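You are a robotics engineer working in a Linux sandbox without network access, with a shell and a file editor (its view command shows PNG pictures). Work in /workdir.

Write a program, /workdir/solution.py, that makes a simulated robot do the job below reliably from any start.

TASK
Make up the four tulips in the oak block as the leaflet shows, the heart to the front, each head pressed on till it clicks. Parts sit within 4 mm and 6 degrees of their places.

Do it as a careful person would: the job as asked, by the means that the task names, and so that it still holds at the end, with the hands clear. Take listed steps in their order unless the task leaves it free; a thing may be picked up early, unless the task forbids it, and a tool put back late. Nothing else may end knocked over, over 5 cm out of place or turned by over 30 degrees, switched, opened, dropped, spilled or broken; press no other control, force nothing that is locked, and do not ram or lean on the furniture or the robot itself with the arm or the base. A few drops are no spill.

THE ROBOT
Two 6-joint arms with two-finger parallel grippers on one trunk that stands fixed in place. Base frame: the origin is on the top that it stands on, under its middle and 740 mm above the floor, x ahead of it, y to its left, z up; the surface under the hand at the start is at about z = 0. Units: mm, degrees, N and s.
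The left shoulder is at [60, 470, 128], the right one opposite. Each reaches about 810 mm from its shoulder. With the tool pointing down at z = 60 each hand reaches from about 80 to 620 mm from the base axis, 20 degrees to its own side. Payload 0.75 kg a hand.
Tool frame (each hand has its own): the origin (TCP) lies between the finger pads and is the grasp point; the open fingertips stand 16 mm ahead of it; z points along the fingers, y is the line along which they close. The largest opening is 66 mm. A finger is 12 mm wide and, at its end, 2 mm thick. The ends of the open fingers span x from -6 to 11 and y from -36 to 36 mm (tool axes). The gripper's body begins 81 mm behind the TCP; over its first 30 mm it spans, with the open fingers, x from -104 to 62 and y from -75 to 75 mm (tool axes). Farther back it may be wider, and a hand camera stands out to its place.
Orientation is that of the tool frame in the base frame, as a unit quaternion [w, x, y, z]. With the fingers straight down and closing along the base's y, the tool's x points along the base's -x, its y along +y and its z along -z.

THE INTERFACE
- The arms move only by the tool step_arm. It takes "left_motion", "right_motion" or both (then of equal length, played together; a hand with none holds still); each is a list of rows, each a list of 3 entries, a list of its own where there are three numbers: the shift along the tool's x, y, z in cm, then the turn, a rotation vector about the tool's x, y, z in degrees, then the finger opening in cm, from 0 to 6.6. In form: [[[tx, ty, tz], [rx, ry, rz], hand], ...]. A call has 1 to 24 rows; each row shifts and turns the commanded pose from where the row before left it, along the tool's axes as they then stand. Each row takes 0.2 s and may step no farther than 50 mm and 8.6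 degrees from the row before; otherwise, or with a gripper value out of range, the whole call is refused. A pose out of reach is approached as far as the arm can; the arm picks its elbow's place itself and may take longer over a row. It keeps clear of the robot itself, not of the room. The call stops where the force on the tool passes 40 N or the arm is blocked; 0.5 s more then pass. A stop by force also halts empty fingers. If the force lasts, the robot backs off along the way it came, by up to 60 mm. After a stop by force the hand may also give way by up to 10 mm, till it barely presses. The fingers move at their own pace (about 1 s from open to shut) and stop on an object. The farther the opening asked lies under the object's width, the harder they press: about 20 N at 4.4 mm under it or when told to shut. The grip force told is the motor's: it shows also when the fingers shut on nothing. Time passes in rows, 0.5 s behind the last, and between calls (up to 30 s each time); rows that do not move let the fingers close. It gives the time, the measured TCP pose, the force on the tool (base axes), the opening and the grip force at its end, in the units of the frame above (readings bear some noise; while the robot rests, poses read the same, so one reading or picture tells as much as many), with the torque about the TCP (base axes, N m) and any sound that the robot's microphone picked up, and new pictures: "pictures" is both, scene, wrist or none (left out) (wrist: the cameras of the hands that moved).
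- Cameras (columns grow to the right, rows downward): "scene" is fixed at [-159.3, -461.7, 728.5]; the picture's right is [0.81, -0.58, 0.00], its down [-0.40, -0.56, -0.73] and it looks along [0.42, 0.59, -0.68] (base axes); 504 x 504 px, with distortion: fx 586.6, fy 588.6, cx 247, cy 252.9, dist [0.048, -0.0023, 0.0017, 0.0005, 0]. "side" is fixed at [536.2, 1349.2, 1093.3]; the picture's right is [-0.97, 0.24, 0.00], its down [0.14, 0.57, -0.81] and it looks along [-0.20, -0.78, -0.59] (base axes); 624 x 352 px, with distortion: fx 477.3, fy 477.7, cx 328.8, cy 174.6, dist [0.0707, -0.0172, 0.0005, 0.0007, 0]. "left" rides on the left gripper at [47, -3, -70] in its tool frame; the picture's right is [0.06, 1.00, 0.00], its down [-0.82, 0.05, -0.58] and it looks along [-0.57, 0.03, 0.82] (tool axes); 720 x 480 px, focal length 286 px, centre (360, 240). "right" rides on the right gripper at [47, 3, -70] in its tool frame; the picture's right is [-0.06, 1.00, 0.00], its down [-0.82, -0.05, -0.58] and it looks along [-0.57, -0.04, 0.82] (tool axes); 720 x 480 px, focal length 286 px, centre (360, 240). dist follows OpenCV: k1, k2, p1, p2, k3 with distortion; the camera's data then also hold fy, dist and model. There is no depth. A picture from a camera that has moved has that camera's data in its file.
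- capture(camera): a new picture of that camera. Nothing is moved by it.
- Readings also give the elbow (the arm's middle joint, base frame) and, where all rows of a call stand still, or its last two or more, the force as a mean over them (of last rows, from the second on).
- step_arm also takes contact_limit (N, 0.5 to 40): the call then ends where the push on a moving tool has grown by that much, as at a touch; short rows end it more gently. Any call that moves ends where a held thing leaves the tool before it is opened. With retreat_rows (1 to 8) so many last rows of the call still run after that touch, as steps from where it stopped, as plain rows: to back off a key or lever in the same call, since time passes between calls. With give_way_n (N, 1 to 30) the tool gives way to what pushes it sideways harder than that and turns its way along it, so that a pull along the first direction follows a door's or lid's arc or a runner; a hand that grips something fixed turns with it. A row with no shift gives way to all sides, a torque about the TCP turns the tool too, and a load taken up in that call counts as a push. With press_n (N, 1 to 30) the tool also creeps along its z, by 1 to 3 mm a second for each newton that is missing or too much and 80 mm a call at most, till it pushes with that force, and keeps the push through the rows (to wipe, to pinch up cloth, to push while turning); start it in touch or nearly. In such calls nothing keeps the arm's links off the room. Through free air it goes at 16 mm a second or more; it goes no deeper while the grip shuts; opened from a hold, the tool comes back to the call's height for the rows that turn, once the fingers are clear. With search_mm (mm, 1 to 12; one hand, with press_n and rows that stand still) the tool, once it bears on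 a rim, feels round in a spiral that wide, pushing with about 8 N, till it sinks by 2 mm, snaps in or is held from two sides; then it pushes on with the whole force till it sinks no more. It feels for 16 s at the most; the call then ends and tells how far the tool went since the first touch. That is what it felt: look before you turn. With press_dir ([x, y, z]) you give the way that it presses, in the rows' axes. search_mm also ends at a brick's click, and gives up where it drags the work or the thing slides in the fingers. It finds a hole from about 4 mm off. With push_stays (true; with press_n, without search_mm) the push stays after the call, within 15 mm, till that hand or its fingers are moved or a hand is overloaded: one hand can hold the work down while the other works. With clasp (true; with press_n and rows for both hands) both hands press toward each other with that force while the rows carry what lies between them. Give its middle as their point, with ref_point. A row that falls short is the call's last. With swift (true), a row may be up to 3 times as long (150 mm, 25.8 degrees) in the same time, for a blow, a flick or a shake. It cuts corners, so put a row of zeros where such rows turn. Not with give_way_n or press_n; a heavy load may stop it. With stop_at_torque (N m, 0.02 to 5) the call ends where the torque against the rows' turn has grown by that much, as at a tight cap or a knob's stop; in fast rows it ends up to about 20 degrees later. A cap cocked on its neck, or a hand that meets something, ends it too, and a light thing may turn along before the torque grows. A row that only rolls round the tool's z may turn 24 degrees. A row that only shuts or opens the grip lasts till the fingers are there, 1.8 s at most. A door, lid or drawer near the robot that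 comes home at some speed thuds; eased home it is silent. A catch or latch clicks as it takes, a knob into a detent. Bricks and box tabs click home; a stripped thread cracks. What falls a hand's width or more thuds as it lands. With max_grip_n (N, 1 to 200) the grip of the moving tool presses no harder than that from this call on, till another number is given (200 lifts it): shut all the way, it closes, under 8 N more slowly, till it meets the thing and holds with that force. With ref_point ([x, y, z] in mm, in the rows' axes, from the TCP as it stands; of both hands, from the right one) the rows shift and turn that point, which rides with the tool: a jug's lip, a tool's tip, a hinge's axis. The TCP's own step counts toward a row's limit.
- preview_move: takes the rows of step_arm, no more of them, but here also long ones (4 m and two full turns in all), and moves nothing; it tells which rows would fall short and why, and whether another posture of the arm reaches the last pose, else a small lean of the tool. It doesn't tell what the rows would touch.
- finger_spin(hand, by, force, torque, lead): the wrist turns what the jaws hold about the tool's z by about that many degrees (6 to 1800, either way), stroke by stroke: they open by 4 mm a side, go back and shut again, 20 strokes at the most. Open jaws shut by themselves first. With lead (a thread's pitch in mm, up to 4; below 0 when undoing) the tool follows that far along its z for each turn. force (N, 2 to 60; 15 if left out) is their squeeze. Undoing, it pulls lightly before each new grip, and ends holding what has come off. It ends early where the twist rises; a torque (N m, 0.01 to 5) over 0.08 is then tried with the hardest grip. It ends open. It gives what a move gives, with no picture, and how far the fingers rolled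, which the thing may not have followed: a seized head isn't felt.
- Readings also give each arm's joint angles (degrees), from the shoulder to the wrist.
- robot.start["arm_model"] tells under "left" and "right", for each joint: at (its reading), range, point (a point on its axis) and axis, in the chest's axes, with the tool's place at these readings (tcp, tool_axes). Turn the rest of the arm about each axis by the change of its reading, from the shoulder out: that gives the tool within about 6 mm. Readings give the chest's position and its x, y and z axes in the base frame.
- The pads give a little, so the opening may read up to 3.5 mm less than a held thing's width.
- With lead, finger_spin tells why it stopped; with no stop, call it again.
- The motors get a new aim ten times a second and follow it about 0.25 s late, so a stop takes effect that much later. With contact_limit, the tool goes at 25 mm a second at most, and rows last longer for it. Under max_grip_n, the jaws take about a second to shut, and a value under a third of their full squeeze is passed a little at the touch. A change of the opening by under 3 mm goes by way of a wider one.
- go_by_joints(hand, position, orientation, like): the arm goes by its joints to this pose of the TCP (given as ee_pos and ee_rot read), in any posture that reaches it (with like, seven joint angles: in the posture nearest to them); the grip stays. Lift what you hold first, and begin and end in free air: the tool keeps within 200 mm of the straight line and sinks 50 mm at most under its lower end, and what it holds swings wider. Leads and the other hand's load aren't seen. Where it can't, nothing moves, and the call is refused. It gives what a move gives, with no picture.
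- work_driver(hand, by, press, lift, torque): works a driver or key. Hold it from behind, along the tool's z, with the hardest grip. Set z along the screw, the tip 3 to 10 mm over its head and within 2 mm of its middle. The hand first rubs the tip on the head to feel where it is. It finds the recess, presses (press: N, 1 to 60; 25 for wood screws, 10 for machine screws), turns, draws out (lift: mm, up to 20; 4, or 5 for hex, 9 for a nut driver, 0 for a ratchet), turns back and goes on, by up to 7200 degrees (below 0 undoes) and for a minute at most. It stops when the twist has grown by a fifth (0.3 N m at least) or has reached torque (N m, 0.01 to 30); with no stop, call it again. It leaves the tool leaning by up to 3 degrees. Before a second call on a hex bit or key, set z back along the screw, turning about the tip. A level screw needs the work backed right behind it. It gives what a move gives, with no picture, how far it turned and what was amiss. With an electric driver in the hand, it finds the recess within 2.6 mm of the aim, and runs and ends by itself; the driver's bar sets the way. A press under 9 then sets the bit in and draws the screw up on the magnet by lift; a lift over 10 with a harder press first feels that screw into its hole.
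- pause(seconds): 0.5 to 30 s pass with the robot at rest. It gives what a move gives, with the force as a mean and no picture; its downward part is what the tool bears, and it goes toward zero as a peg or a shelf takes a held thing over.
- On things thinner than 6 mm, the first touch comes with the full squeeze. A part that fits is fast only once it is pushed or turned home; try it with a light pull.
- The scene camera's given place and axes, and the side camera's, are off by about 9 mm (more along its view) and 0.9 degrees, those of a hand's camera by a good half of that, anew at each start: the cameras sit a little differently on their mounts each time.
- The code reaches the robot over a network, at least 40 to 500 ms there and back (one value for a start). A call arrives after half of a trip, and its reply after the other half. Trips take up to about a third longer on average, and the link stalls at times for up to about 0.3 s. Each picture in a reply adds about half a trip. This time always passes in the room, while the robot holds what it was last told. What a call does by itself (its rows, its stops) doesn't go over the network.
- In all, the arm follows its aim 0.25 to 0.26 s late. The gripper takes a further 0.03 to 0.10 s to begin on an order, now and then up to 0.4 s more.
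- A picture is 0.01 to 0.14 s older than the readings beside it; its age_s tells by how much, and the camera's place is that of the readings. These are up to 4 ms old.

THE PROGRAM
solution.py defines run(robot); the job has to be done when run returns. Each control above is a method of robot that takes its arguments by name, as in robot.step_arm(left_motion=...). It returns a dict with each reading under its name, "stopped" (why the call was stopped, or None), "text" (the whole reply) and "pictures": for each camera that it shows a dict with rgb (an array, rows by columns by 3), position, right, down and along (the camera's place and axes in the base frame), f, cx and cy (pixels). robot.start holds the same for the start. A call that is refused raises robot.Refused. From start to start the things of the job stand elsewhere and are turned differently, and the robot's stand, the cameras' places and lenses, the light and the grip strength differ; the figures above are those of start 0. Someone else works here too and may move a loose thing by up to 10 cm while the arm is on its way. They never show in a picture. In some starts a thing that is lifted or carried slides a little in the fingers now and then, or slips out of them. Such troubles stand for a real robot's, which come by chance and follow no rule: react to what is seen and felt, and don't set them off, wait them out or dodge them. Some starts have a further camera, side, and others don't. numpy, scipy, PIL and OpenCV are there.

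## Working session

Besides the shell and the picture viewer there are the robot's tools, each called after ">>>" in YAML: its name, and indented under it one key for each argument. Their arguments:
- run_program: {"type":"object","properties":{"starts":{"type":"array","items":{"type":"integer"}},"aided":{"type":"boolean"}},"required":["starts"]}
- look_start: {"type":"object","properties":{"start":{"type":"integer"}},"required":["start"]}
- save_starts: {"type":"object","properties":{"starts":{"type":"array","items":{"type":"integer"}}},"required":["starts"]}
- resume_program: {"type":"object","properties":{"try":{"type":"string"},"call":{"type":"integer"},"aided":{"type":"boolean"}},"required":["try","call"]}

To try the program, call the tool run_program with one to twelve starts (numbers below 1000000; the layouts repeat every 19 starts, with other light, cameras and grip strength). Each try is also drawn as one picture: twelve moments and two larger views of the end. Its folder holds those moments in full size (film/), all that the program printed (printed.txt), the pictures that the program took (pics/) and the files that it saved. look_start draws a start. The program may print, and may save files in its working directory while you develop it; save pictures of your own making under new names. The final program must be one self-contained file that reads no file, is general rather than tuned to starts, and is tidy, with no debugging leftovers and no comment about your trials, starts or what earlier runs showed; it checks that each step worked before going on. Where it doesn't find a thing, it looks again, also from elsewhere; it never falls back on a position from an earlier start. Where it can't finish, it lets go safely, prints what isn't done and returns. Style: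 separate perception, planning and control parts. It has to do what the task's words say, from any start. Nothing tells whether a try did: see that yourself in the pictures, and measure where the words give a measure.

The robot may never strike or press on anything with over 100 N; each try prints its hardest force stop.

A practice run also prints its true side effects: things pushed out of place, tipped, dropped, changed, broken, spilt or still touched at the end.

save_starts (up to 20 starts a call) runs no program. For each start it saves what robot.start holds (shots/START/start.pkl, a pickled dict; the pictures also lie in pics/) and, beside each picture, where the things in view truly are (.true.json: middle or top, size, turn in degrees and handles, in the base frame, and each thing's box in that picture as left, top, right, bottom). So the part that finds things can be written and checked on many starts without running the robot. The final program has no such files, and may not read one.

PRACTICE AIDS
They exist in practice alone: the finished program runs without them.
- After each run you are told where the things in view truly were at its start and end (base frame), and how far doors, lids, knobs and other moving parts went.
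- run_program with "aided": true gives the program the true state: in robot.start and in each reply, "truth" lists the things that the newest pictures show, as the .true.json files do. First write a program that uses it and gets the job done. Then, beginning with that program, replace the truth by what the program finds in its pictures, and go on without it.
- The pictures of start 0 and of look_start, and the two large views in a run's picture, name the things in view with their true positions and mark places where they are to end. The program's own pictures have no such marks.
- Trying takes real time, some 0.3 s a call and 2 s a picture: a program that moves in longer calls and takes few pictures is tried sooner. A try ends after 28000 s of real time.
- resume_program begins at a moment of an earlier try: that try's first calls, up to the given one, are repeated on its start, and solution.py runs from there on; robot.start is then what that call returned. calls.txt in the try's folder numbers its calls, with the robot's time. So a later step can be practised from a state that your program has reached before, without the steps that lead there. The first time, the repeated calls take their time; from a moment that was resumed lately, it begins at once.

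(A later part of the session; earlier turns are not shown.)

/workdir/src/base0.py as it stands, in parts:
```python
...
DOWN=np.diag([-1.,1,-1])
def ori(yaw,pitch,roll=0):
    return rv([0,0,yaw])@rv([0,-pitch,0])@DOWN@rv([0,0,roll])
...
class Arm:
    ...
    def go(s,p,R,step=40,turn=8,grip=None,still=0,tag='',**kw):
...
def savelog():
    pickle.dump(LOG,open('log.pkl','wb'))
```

View /workdir/tmp/a.png

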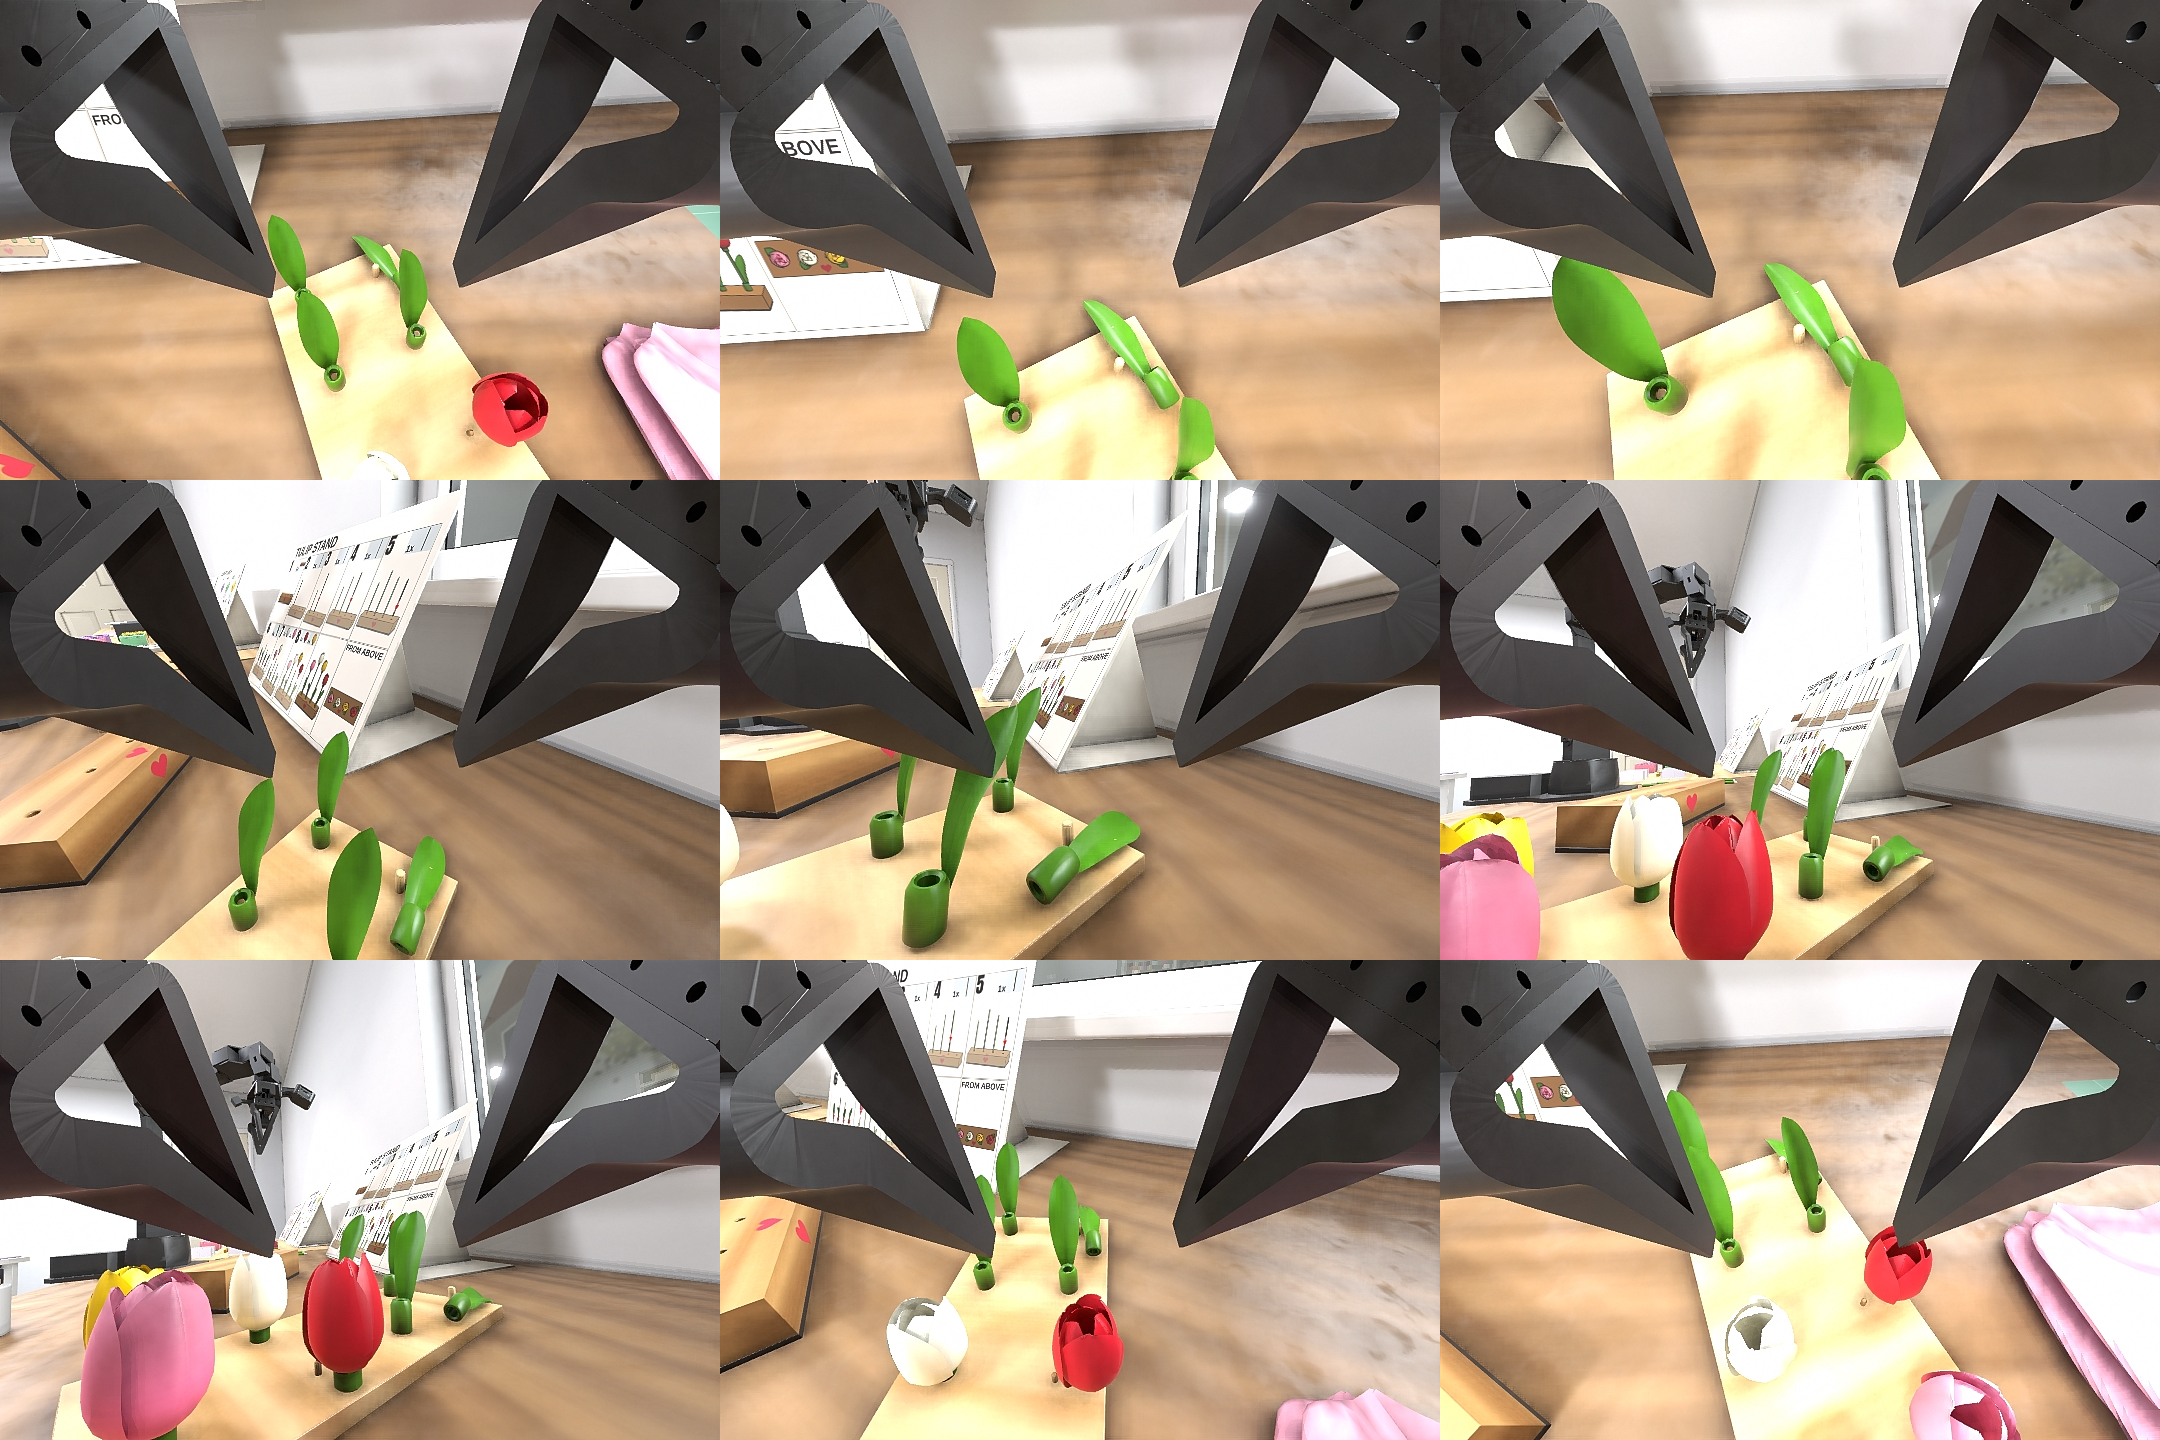

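View /workdir/tmp/b.png

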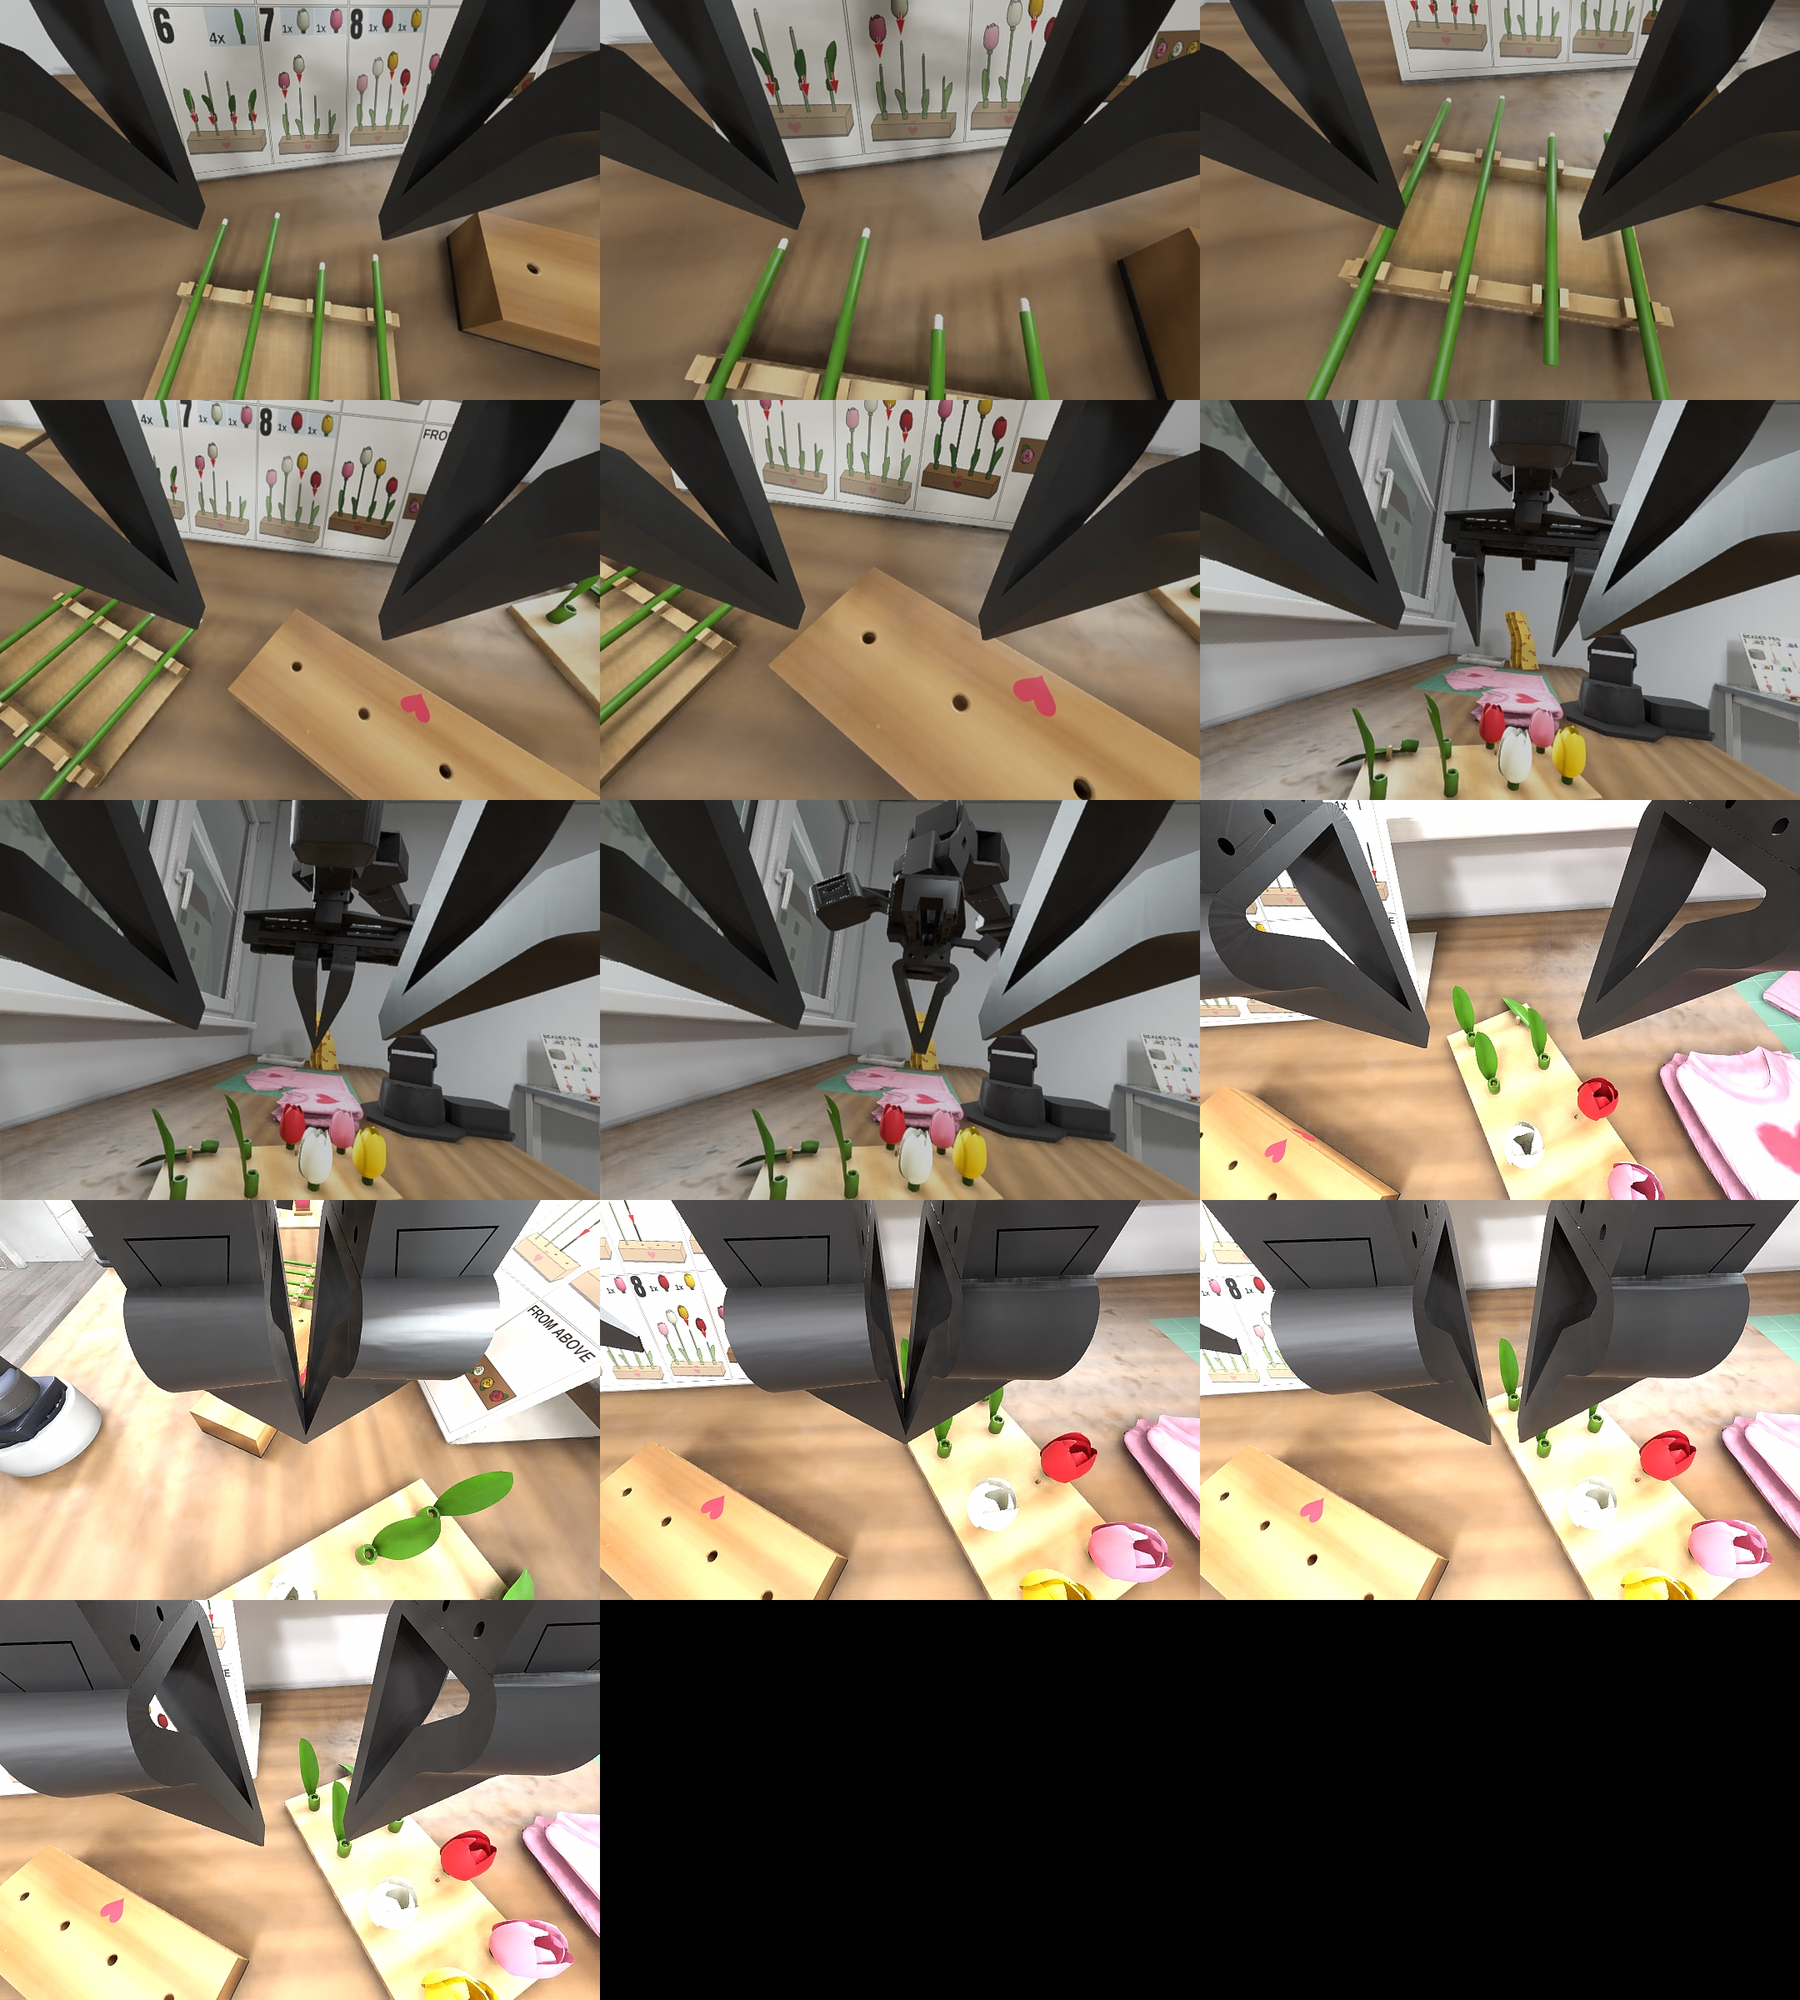

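```bash
cd /workdir; cat > src/e3.py <<'E'
def blk(r):
    for t in r.get('truth',[]):
        if t['name']=='oak block': return t
def run(robot):
    L=Arm(robot,'left'); Rr=Arm(robot,'right')
    L.go([300,330,270],DOWN)
    c=np.array([258,71.]); a=62
    u=lambda a:np.array([math.cos(math.radians(a)),math.sin(math.radians(a))])
    cor=c+45*u(a)
    def pt(a,off): return cor-140*u(a)-off*u(a+90)
    Rr.go([*pt(a,58),150],ori(a,0),grip=0,still=3)
    Rr.go([*pt(a,58),32],ori(a,0),step=25)
    r=Rr.go([*pt(a,40),32],ori(a,0),step=5)
    for k in range(1,7):
        r=Rr.go([*pt(a-10*k,40),32],ori(a-10*k,0),step=8,pictures='scene')
        print(blk(r))
    Rr.go([*pt(a-60,55),32],ori(a-60,0))
    Rr.go([*pt(a-60,55),200],ori(a-60,0),grip=66,pictures='both')
    # small steps
    p0=np.array([300,-50,200.]); R0=ori(45,55)
    Rr.go(p0,R0)
    for ax in range(3):
        for d in [1,2,3,4,5,6,7,8,7,6,5,4,3,2,1,0,-1,-2,-3,-4,-2,0]:
            p=p0.copy(); p[ax]+=d
            Rr.go(p,R0,tag=f'{ax} {d}')
    savelog()
E
cat src/base0.py src/e3.py > solution.py
```

```text
(no output)
```

>>> run_program:
  starts: [0]
  aided: true

```text
start 0: the program ran to its end; ended at 93 s after 79 calls; force stops 0; side effects: none; picture: runs/005_start0/film.png
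truly, at the start (base frame, mm): oak block middle [258.0, 71.0, 22.0], turned 62.0 degrees; short stem middle [261.0, 261.0, 21.0], turned -111.0 degrees; tulip leaf middle [342.0, -136.0, 51.0], turned -68.0 degrees; longest stem middle [290.0, 336.0, 21.0], turned -111.0 degrees; tulip leaf middle [367.0, -198.0, 51.0], turned -68.0 degrees; long stem middle [304.0, 373.0, 21.0], turned -111.0 degrees; tulip leaf middle [404.0, -112.0, 51.0], turned -68.0 degrees; shortest stem middle [275.0, 298.0, 21.0], turned -111.0 degrees; tulip leaf middle [430.0, -183.0, 14.0], turned -60.0 degrees; pink tulip head middle [232.0, -251.0, 39.0], turned 112.0 degrees; white tulip head middle [268.0, -165.0, 39.0], turned 112.0 degrees; yellow tulip head middle [207.0, -190.0, 39.0], turned 112.0 degrees; red tulip head middle [303.0, -243.0, 39.0], turned -132.0 degrees; peg board middle [311.0, -183.0, 13.0], turned -68.0 degrees; leaflet middle [548.0, 169.0, 133.0], turned -90.0 degrees; folded pink t-shirt middle [265.0, -420.0, 30.0], turned -89.0 degrees
truly, at the end (base frame, mm): oak block middle [203.0, 149.0, 22.0], turned 18.0 degrees; short stem middle [261.0, 261.0, 21.0], turned -111.0 degrees; tulip leaf middle [342.0, -136.0, 51.0], turned -68.0 degrees; longest stem middle [290.0, 336.0, 21.0], turned -111.0 degrees; tulip leaf middle [367.0, -198.0, 51.0], turned -68.0 degrees; long stem middle [304.0, 373.0, 21.0], turned -111.0 degrees; tulip leaf middle [404.0, -112.0, 51.0], turned -68.0 degrees; shortest stem middle [275.0, 298.0, 21.0], turned -111.0 degrees; tulip leaf middle [430.0, -183.0, 14.0], turned -60.0 degrees; pink tulip head middle [232.0, -251.0, 39.0], turned 112.0 degrees; white tulip head middle [268.0, -165.0, 39.0], turned 112.0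 degrees; yellow tulip head middle [207.0, -190.0, 39.0], turned 112.0 degrees; red tulip head middle [303.0, -243.0, 39.0], turned -132.0 degrees; peg board middle [311.0, -183.0, 13.0], turned -68.0 degrees; stem rest middle [280.0, 319.0, 12.0], turned -111.0 degrees; leaflet middle [548.0, 169.0, 133.0], turned -90.0 degrees
-0.9, 0.0, 113.4, -51.1, 24.5, 61.8] None
2 8 right t 78.1 cmd [300. -50. 208.] err [  0.1   0.5 -10.8] rerr [-1.33  0.15 -0.18] F [0.8, 1.0, -4.0] w 66.1 0.2 q [67.9, -1.0, 0.0, 113.4, -51.0, 24.6, 61.6] None
2 7 right t 79.1 cmd [300. -50. 207.] err [ 0.3  0.3 -9.6] rerr [-1.27  0.12 -0.  ] F [1.4, 2.5, -4.6] w 66.1 0.1 q [67.9, -1.0, 0.0, 113.4, -51.0, 24.6, 61.6] None
2 6 right t 80.2 cmd [300. -50. 206.] err [ 0.4  0.4 -8.1] rerr [-1.23  0.03 -0.02] F [1.7, 4.2, -1.7] w 66.1 0.0 q [67.9, -1.0, 0.0, 113.3, -51.1, 24.6, 61.8] None
2 5 right t 81.2 cmd [300. -50. 205.] err [ 0.8  0.4 -6.4] rerr [-1.04 -0.17 -0.21] F [1.8, 5.0, 0.9] w 66.1 0.1 q [67.9, -1.0, 0.0, 113.3, -51.6, 24.6, 62.3] None
2 4 right t 82.2 cmd [300. -50. 204.] err [ 0.9  1.  -4.9] rerr [-0.89 -0.11 -0.26] F [2.0, 6.2, 0.9] w 66.1 0.0 q [67.9, -1.0, 0.0, 113.3, -51.9, 24.4, 62.7] None
2 3 right t 83.3 cmd [300. -50. 203.] err [ 0.9  1.  -3.9] rerr [-0.89 -0.11 -0.26] F [2.0, 6.2, 0.5] w 66.1 0.0 q [67.9, -1.1, 0.0, 113.4, -52.0, 24.4, 62.7] None
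2 2 right t 84.3 cmd [300. -50. 202.] err [ 1.1  0.9 -2.9] rerr [-0.67 -0.24 -0.34] F [3.0, 8.1, 1.6] w 66.1 0.1 q [67.9, -1.1, 0.0, 113.5, -52.5, 24.3, 63.3] None
2 1 right t 85.3 cmd [300. -50. 201.] err [ 1.   1.2 -1.6] rerr [-0.61 -0.27 -0.16] F [1.3, 4.6, 2.2] w 66.1 0.0 q [67.9, -1.1, 0.0, 113.5, -52.8, 24.1, 63.5] None
2 0 right t 86.3 cmd [300. -50. 200.] err [ 1.1  1.3 -0.5] rerr [-0.52 -0.34 -0.27] F [1.1, 5.0, 1.9] w 66.1 0.1 q [67.9, -1.1, 0.0, 113.6, -53.0, 24.1, 63.8] None
2 -1 right t 87.3 cmd [300. -50. 199.] err [1.2 1.5 1.1] rerr [-0.09 -0.44 -0.22] F [1.6, 5.3, 2.0] w 66.1 0.0 q [67.9, -1.1, 0.0, 113.6, -53.6, 23.9, 64.5] None
2 -2 right t 88.4 cmd [300. -50. 198.] err [1.2 1.4 1.9] rerr [-0.18 -0.37 -0.11] F [0.1, 4.9, 3.3] w 66.1 0.1 q [67.9, -1.1, 0.0, 113.7, -53.6, 23.8, 64.5] None
2 -3 right t 89.5 cmd [300. -50. 197.] err [1.3 1.5 3. ] rerr [-0.13 -0.35 -0.2 ] F [0.0, 3.9, 3.3] w 66.1 0.1 q [67.9, -1.1, 0.0, 113.7, -53.9, 23.8, 64.8] None
2 -4 right t 90.5 cmd [300. -50. 196.] err [1.3 0.7 2.5] rerr [-0.13 -0.35 -0.2 ] F [0.3, 4.6, 2.4] w 66.1 0.1 q [67.9, -1.1, 0.0, 114.0, -54.3, 23.7, 65.2] None
2 -2 right t 91.5 cmd [300. -50. 198.] err [0.8 0.7 0.1] rerr [-0.31 -0.31 -0.14] F [0.4, 1.6, -0.6] w 66.1 0.1 q [67.9, -1.1, 0.0, 114.0, -53.9, 23.7, 64.9] None
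2 0 right t 92.5 cmd [300. -50. 200.] err [ 0.4  0.6 -2.4] rerr [-0.4  -0.24 -0.02] F [0.7, 0.4, -0.9] w 66.1 0.0 q [67.9, -1.1, 0.0, 114.0, -53.5, 23.7, 64.4] None
```

```bash
cd /workdir; cut -c1-200 runs/005_start0/printed.txt | head -70
```

```text
 left t 1.9 cmd [300. 330. 270.] err [ 1.7 -1.6 -2.6] rerr [-0.23  0.46  0.  ] F [7.7, -5.0, 5.0] w 65.8 0.1 q [30.1, -14.4, 0.0, 97.9, 0.4, 96.8, 30.1] None
 right t 4.9 cmd [264.61 -40.11 150.  ] err [ 1.69 -1.99  2.8 ] rerr [ 0.12 -0.2  -0.41] F [-0.6, -2.9, 1.6] w 0.0 14.2 q [64.4, 23.8, 0.0, 71.2, -0.2, 84.8, 2.7] None
 right t 6.7 cmd [264.61 -40.11  32.  ] err [3.69 3.01 7.3 ] rerr [ 0.77 -0.61 -0.25] F [1.6, 1.1, 4.3] w 0.0 14.2 q [64.4, 30.1, 0.0, 83.2, -0.2, 65.9, 2.7] None
 right t 8.3 cmd [248.72 -31.66  32.  ] err [14.88 -3.34  5.7 ] rerr [ 0.35 -1.26 -0.51] F [7.7, -1.0, 7.7] w 0.0 14.3 q [65.3, 30.2, 0.0, 83.3, -1.1, 65.7, 4.3] None
 right t 10.0 cmd [224.45 -24.22  32.  ] err [21.55 -5.28  5.5 ] rerr [ 0.09 -1.74 -0.56] F [14.9, 3.6, 11.0] w 0.0 14.3 q [67.8, 29.9, 0.0, 84.0, -1.7, 65.4, 17.0] None
{'name': 'oak block', 'centre': [249.0, 78.0, 22.0], 'size': [220.0, 80.0, 44.0], 'yaw': 56.0, 'tilt': 0, 'foot_top_z': [0.0, 44.0]}
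 right t 11.7 cmd [201.85 -12.67  32.  ] err [12.95 -4.53  6.6 ] rerr [ 0.02 -1.34 -0.42] F [1.4, -15.0, 5.1] w 0.0 14.5 q [71.7, 30.1, 0.0, 83.4, -1.4, 66.2, 30.6] None
{'name': 'oak block', 'centre': [233.0, 88.0, 22.0], 'size': [220.0, 80.0, 44.0], 'yaw': 48.0, 'tilt': 0, 'foot_top_z': [0.0, 44.0]}
 right t 13.5 cmd [181.6    2.62  32.  ] err [12.6  -4.72  6.7 ] rerr [ 0.13 -1.27  0.05] F [0.5, -21.2, 5.6] w 0.0 14.4 q [74.5, 31.6, 0.0, 80.7, -1.3, 67.3, 42.8] None
{'name': 'oak block', 'centre': [224.0, 100.0, 22.0], 'size': [220.0, 80.0, 44.0], 'yaw': 41.0, 'tilt': 0, 'foot_top_z': [0.0, 44.0]}
 right t 15.2 cmd [164.3  21.2  32. ] err [10.3 -5.1  6.3] rerr [-0.5  -1.03  0.15] F [-0.1, -22.9, 7.0] w 0.0 13.9 q [77.2, 34.4, 0.0, 75.8, -1.1, 70.0, 55.3] None
{'name': 'oak block', 'centre': [215.0, 114.0, 22.0], 'size': [220.0, 80.0, 44.0], 'yaw': 34.0, 'tilt': 0, 'foot_top_z': [0.0, 44.0]}
 right t 17.0 cmd [150.5  42.5  32. ] err [ 6.3 -3.6  5.8] rerr [-0.26 -0.83  0.4 ] F [-2.2, -24.3, 5.1] w 0.0 14.3 q [79.6, 38.2, 0.0, 69.2, -0.9, 72.7, 67.4] None
{'name': 'oak block', 'centre': [208.0, 130.0, 22.0], 'size': [220.0, 80.0, 44.0], 'yaw': 26.0, 'tilt': 0, 'foot_top_z': [0.0, 44.0]}
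 right t 18.8 cmd [140.61  65.87  32.  ] err [ 3.19 -2.97  5.8 ] rerr [-0.1  -0.69  0.64] F [-2.3, -24.5, 4.0] w 0.0 14.2 q [81.3, 42.8, 0.0, 60.7, -0.6, 76.5, 78.7] None
{'name': 'oak block', 'centre': [203.0, 146.0, 22.0], 'size': [220.0, 80.0, 44.0], 'yaw': 19.0, 'tilt': 0, 'foot_top_z': [0.0, 44.0]}
 right t 19.9 cmd [141.13  50.88  32.  ] err [  2.17  -1.18 -16.6 ] rerr [-1.82 -0.49  0.41] F [3.1, 18.3, -1.9] w 0.0 13.8 q [81.2, 42.7, 0.0, 65.3, -0.7, 73.8, 78.9] None
 right t 21.8 cmd [141.13  50.88 200.  ] err [ 1.07 -0.58  1.7 ] rerr [ 0.01 -0.69 -0.28] F [-2.3, -18.3, -7.1] w 66.1 0.0 q [81.3, 39.6, 0.0, 34.8, -0.7, 105.4, 79.3] None
 right t 24.7 cmd [300. -50. 200.] err [ 0.8  2.4 -9.1] rerr [-1.35  0.48 -0.41] F [3.8, 10.6, 0.3] w 66.1 0.1 q [68.0, 0.0, 0.0, 113.4, -52.3, 24.4, 63.6] None
0 1 right t 25.7 cmd [301. -50. 200.] err [ 0.6  2.1 -8.6] rerr [-1.28  0.01 -0.17] F [3.1, 9.7, -0.2] w 66.1 0.1 q [67.8, -0.2, 0.0, 113.6, -53.1, 23.9, 63.8] None
0 2 right t 26.9 cmd [302. -50. 200.] err [ 0.8  1.4 -8.5] rerr [-1.28  0.01 -0.17] F [0.6, 6.4, -2.8] w 66.1 0.0 q [67.7, -0.2, 0.0, 113.7, -53.0, 23.8, 63.7] None
0 3 right t 27.9 cmd [303. -50. 200.] err [ 0.9  1.  -8.5] rerr [-1.28  0.01 -0.17] F [0.0, 5.9, -1.4] w 66.1 0.0 q [67.4, -0.2, 0.0, 113.7, -52.8, 23.6, 63.3] None
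0 4 right t 28.9 cmd [304. -50. 200.] err [ 0.   0.9 -8.3] rerr [-1.28  0.01 -0.17] F [1.8, 5.6, -1.5] w 66.1 0.0 q [67.4, -0.2, 0.0, 113.7, -52.8, 23.6, 63.3] None
0 5 right t 29.9 cmd [305. -50. 200.] err [ 0.7  0.3 -7.7] rerr [-1.14 -0.04 -0.14] F [0.7, 3.9, -2.3] w 66.1 0.0 q [67.1, -0.3, 0.0, 113.7, -52.7, 23.4, 63.1] None
0 6 right t 31.0 cmd [306. -50. 200.] err [ 0.4 -0.3 -7.9] rerr [-1.18  0.05 -0.12] F [-0.2, 1.2, -2.9] w 66.1 0.1 q [67.0, -0.3, 0.0, 113.7, -52.4, 23.4, 62.7] None
0 7 right t 32.0 cmd [307. -50. 200.] err [-0.6 -0.3 -7.6] rerr [-1.19 -0.06 -0.28] F [0.4, 2.0, -2.0] w 66.1 0.1 q [67.0, -0.3, 0.0, 113.6, -52.3, 23.3, 62.7] None
0 8 right t 33.0 cmd [308. -50. 200.] err [-0.5 -0.6 -7.4] rerr [-1.18  0.05 -0.12] F [-1.5, -0.3, -3.1] w 66.1 0.0 q [66.8, -0.3, 0.0, 113.6, -52.0, 23.3, 62.2] None
0 7 right t 34.0 cmd [307. -50. 200.] err [ 0.5 -0.3 -6.9] rerr [-1.09 -0.02 -0.23] F [-0.2, 2.4, -1.0] w 66.1 0.0 q [66.8, -0.3, 0.0, 113.6, -52.0, 23.2, 62.3] None
0 6 right t 35.0 cmd [306. -50. 200.] err [ 1.5 -0.2 -6.5] rerr [-1.    0.02 -0.18] F [0.4, 0.5, -2.0] w 66.1 0.1 q [66.8, -0.3, 0.0, 113.5, -52.1, 23.2, 62.4] None
0 5 right t 36.1 cmd [305. -50. 200.] err [ 1.7  0.  -6.1] rerr [-0.95  0.04 -0.28] F [2.0, 2.0, -1.4] w 66.1 0.0 q [66.9, -0.4, 0.0, 113.5, -52.2, 23.2, 62.6] None
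0 4 right t 37.1 cmd [304. -50. 200.] err [ 1.4  0.8 -6. ] rerr [-0.95  0.15 -0.11] F [3.6, 4.1, -2.0] w 66.1 0.0 q [67.1, -0.4, 0.0, 113.5, -52.3, 23.3, 62.8] None
0 3 right t 38.1 cmd [303. -50. 200.] err [ 2.   0.9 -5.9] rerr [-0.89  0.01 -0.09] F [3.4, 4.8, -1.6] w 66.1 0.1 q [67.2, -0.4, 0.0, 113.5, -52.4, 23.4, 62.9] None
0 2 right t 39.2 cmd [302. -50. 200.] err [ 1.2  1.5 -5.6] rerr [-0.85 -0.09 -0.11] F [5.0, 6.8, 0.0] w 66.1 0.1 q [67.5, -0.4, 0.0, 113.5, -52.6, 23.6, 63.3] None
0 1 right t 40.2 cmd [301. -50. 200.] err [ 1.6  2.  -5.1] rerr [-0.7  -0.03 -0.16] F [4.9, 8.5, -0.2] w 66.1 0.1 q [67.7, -0.5, 0.0, 113.6, -53.1, 23.6, 63.8] None
0 0 right t 41.2 cmd [300. -50. 200.] err [ 1.5  2.2 -5.5] rerr [-0.85 -0.09 -0.11] F [4.3, 6.9, -1.1] w 66.1 0.0 q [67.8, -0.5, 0.0, 113.6, -53.1, 23.7, 63.9] None
0 -1 right t 42.3 cmd [299. -50. 200.] err [ 1.8  2.3 -5.3] rerr [-0.73 -0.1  -0.03] F [4.4, 7.1, -0.8] w 66.1 0.1 q [68.0, -0.5, 0.0, 113.6, -53.3, 23.8, 64.2] None
0 -2 right t 43.3 cmd [298. -50. 200.] err [ 2.7  2.2 -5.3] rerr [-0.73 -0.1  -0.03] F [5.0, 7.7, -0.9] w 66.1 0.1 q [68.0, -0.5, 0.0, 113.7, -53.3, 23.8, 64.2] None
0 -3 right t 44.3 cmd [297. -50. 200.] err [ 2.5  2.1 -6.2] rerr [-0.89  0.01 -0.09] F [6.0, 8.6, -0.4] w 66.1 0.1 q [68.2, -0.6, 0.0, 113.8, -53.5, 23.9, 64.6] None
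0 -4 right t 45.3 cmd [296. -50. 200.] err [ 2.5  2.1 -6.8] rerr [-0.89  0.01 -0.09] F [5.3, 9.2, -0.6] w 66.1 0.1 q [68.3, -0.6, 0.0, 114.0, -53.9, 24.0, 65.1] None
0 -2 right t 46.3 cmd [298. -50. 200.] err [ 0.5  2.  -6.9] rerr [-0.93 -0.01  0.  ] F [2.0, 6.6, -1.6] w 66.1 0.1 q [68.3, -0.6, 0.0, 114.0, -53.9, 24.0, 65.0] None
0 0 right t 47.3 cmd [300. -50. 200.] err [ 0.5  0.5 -7.4] rerr [-1.12 -0.09 -0.1 ] F [-0.5, 2.3, -2.6] w 66.1 0.1 q [68.0, -0.6, 0.0, 114.0, -53.5, 24.0, 64.4] None
1 1 right t 48.3 cmd [300. -49. 200.] err [ 0.6 -0.5 -7.2] rerr [-0.98 -0.03 -0.14] F [1.5, 2.3, -2.9] w 66.1 0.0 q [68.0, -0.6, 0.0, 114.0, -53.5, 23.9, 64.3] None
1 2 right t 49.4 cmd [300. -48. 200.] err [ 0.6 -1.2 -6.8] rerr [-0.98 -0.03 -0.14] F [-1.2, -2.3, -3.5] w 66.1 0.1 q [68.0, -0.7, 0.0, 114.0, -53.4, 23.9, 64.3] None
1 3 right t 50.5 cmd [300. -47. 200.] err [ 0.6 -1.4 -4.8] rerr [-0.85 -0.09 -0.11] F [-1.5, -3.7, -4.0] w 66.1 0.2 q [68.0, -0.7, 0.0, 113.7, -53.3, 23.9, 64.1] None
1 4 right t 51.5 cmd [300. -46. 200.] err [ 0.7 -2.2 -4.5] rerr [-0.85 -0.09 -0.11] F [0.3, -2.7, -2.1] w 66.1 0.1 q [68.0, -0.7, 0.0, 113.7, -53.3, 23.9, 64.1] None
1 5 right t 52.5 cmd [300. -45. 200.] err [ 0.8 -2.  -2.1] rerr [-0.51 -0.23 -0.11] F [-0.9, -6.4, -3.0] w 66.1 0.0 q [68.0, -0.7, 0.0, 113.4, -53.3, 24.0, 64.2] None
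1 6 right t 53.5 cmd [300. -44. 200.] err [ 0.6 -2.  -0.7] rerr [-0.31 -0.31 -0.14] F [-1.9, -6.8, -3.8] w 66.1 0.0 q [68.1, -0.7, 0.0, 113.1, -53.2, 24.1, 64.2] None
1 7 right t 54.5 cmd [300. -43. 200.] err [ 0.4 -2.6 -0.3] rerr [-0.13 -0.35 -0.2 ] F [-1.0, -8.4, -1.9] w 66.1 0.0 q [68.2, -0.7, 0.0, 113.1, -53.4, 24.1, 64.4] None
1 8 right t 55.5 cmd [300. -42. 200.] err [ 0.1 -3.   0.4] rerr [-0.13 -0.35 -0.2 ] F [-2.0, -7.7, -2.0] w 66.1 0.0 q [68.2, -0.7, 0.0, 113.0, -53.4, 24.1, 64.4] None
1 7 right t 56.6 cmd [300. -43. 200.] err [ 0.1 -1.9  0.5] rerr [-0.13 -0.35 -0.2 ] F [-1.9, -5.5, -1.9] w 66.1 0.0 q [68.2, -0.6, 0.0, 112.9, -53.3, 24.2, 64.3] None
1 6 right t 57.6 cmd [300. -44. 200.] err [ 0.  -0.7  0.6] rerr [-0.18 -0.37 -0.11] F [-2.6, -5.4, -0.8] w 66.1 0.1 q [68.2, -0.6, 0.0, 112.9, -53.1, 24.2, 64.1] None
1 5 right t 58.6 cmd [300. -45. 200.] err [0.2 0.3 0.7] rerr [-0.18 -0.37 -0.11] F [-0.1, 0.9, 1.9] w 66.1 0.0 q [68.2, -0.6, 0.0, 112.9, -53.2, 24.2, 64.1] None
1 4 right t 59.7 cmd [300. -46. 200.] err [0.3 1.2 0.7] rerr [-0.27 -0.4  -0.16] F [0.5, 4.3, 2.3] w 66.1 0.0 q [68.2, -0.6, 0.0, 112.9, -53.2, 24.2, 64.1] None
1 3 right t 60.7 cmd [300. -47. 200.] err [ 1.1  1.2 -0.6] rerr [-0.36 -0.33 -0.04] F [0.6, 5.9, 2.5] w 66.1 0.1 q [68.1, -0.6, 0.0, 113.1, -53.2, 24.1, 64.1] None
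1 2 right t 61.8 cmd [300. -48. 200.] err [ 1.1  2.  -0.9] rerr [-0.36 -0.33 -0.04] F [1.9, 6.3, 0.8] w 66.1 0.0 q [68.1, -0.6, 0.0, 113.1, -53.2, 24.1, 64.1] None
1 1 right t 62.8 cmd [300. -49. 200.] err [ 0.8  2.2 -2.5] rerr [-0.51 -0.23 -0.11] F [2.3, 7.1, 1.3] w 66.1 0.1 q [68.1, -0.6, 0.0, 113.3, -53.2, 24.1, 64.1] None
1 0 right t 63.8 cmd [300. -50. 200.] err [ 0.8  2.4 -3.4] rerr [-0.69 -0.19 -0.05] F [2.2, 8.4, 0.5] w 66.1 0.1 q [68.0, -0.7, 0.0, 113.5, -53.2, 24.0, 64.1] None
1 -1 right t 64.8 cmd [300. -51. 200.] err [ 0.7  2.4 -5.1] rerr [-0.94 -0.13 -0.16] F [2.3, 9.4, 0.6] w 66.1 0.0 q [67.9, -0.7, 0.0, 113.8, -53.2, 24.0, 64.1] None
1 -2 right t 65.9 cmd [300. -52. 200.] err [ 0.5  2.6 -5.9] rerr [-1.    0.02 -0.18] F [2.5, 10.0, 0.0] w 66.1 0.0 q [67.9, -0.7, 0.0, 113.9, -53.2, 24.0, 64.1] None
1 -3 right t 66.9 cmd [300. -53. 200.] err [ 0.1  2.  -8.8] rerr [-1.27  0.12 -0.  ] F [3.6, 11.3, -0.2] w 66.1 0.0 q [67.9, -0.7, 0.0, 114.3, -53.3, 23.8, 64.1] None
1 -4 right t 67.9 cmd [300. -54. 200.] err [ 0.1  2.8 -8.9] rerr [-1.27  0.12 -0.  ] F [2.7, 10.5, -0.5] w 66.1 0.0 q [67.8, -0.8, 0.0, 114.4, -53.3, 23.8, 64.1] None
1 -2 right t 69.0 cmd [300. -52. 200.] err [ 0.1  0.7 -8.8] rerr [-1.27  0.12 -0.  ] F [2.4, 4.7, -2.1] w 66.1 0.0 q [67.8, -0.8, 0.0, 114.4, -53.3, 23.8, 64.1] None
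1 0 right t 70.0 cmd [300. -50. 200.] err [ 0.1 -1.3 -8.4] rerr [-1.23  0.03 -0.02] F [-0.6, -2.9, -4.0] w 66.1 0.1 q [67.8, -0.8, 0.0, 114.4, -53.3, 23.8, 64.1] None
2 1 right t 71.0 cmd [300. -50. 201.] err [ 0.1 -1.  -9. ] rerr [-1.23  0.03 -0.02] F [-0.3, -2.0, -4.8] w 66.1 0.0 q [67.8, -0.8, 0.0, 114.3, -53.1, 23.8, 63.9] None
2 2 right t 72.0 cmd [300. -50. 202.] err [ 0.2 -0.4 -8.6] rerr [-1.18  0.16  0.05] F [0.0, -1.5, -5.5] w 66.1 0.1 q [67.8, -0.8, 0.0, 114.1, -52.7, 23.8, 63.4] None
2 3 right t 73.0 cmd [300. -50. 203.] err [ 0.4 -0.5 -9.1] rerr [-1.07  0.04 -0.03] F [0.3, -0.8, -4.5] w 66.1 0.1 q [67.8, -0.9, 0.0, 114.1, -52.7, 23.9, 63.4] None
2 4 right t 74.1 cmd [300. -50. 204.] err [ 0.1 -0.5 -9.8] rerr [-1.13  0.07 -0.21] F [0.3, -1.5, -5.8] w 66.1 0.0 q [67.9, -0.9, 0.0, 113.9, -52.3, 24.2, 63.1] None
2 5 right t 75.1 cmd [300. -50. 205.] err [  0.1  -0.5 -10.5] rerr [-1.22  0.14 -0.1 ] F [0.1, -0.9, -5.2] w 66.1 0.1 q [67.9, -0.9, 0.0, 113.9, -52.2, 24.2, 63.0] None
2 6 right t 76.1 cmd [300. -50. 206.] err [ -0.3  -0.1 -10.9] rerr [-1.36  0.2   0.11] F [0.5, -1.1, -4.9] w 66.1 0.0 q [67.9, -0.9, 0.0, 113.8, -51.6, 24.3, 62.3] None
2 7 right t 77.1 cmd [300. -50. 207.] err [  0.1   0.5 -10.1] rerr [-1.27  0.12 -0.  ] F [0.7, -1.1, -5.9] w 66.1 0.1 q [67.9, -0.9, 0.0, 113.4, -51.1, 24.5, 61.8] None
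```

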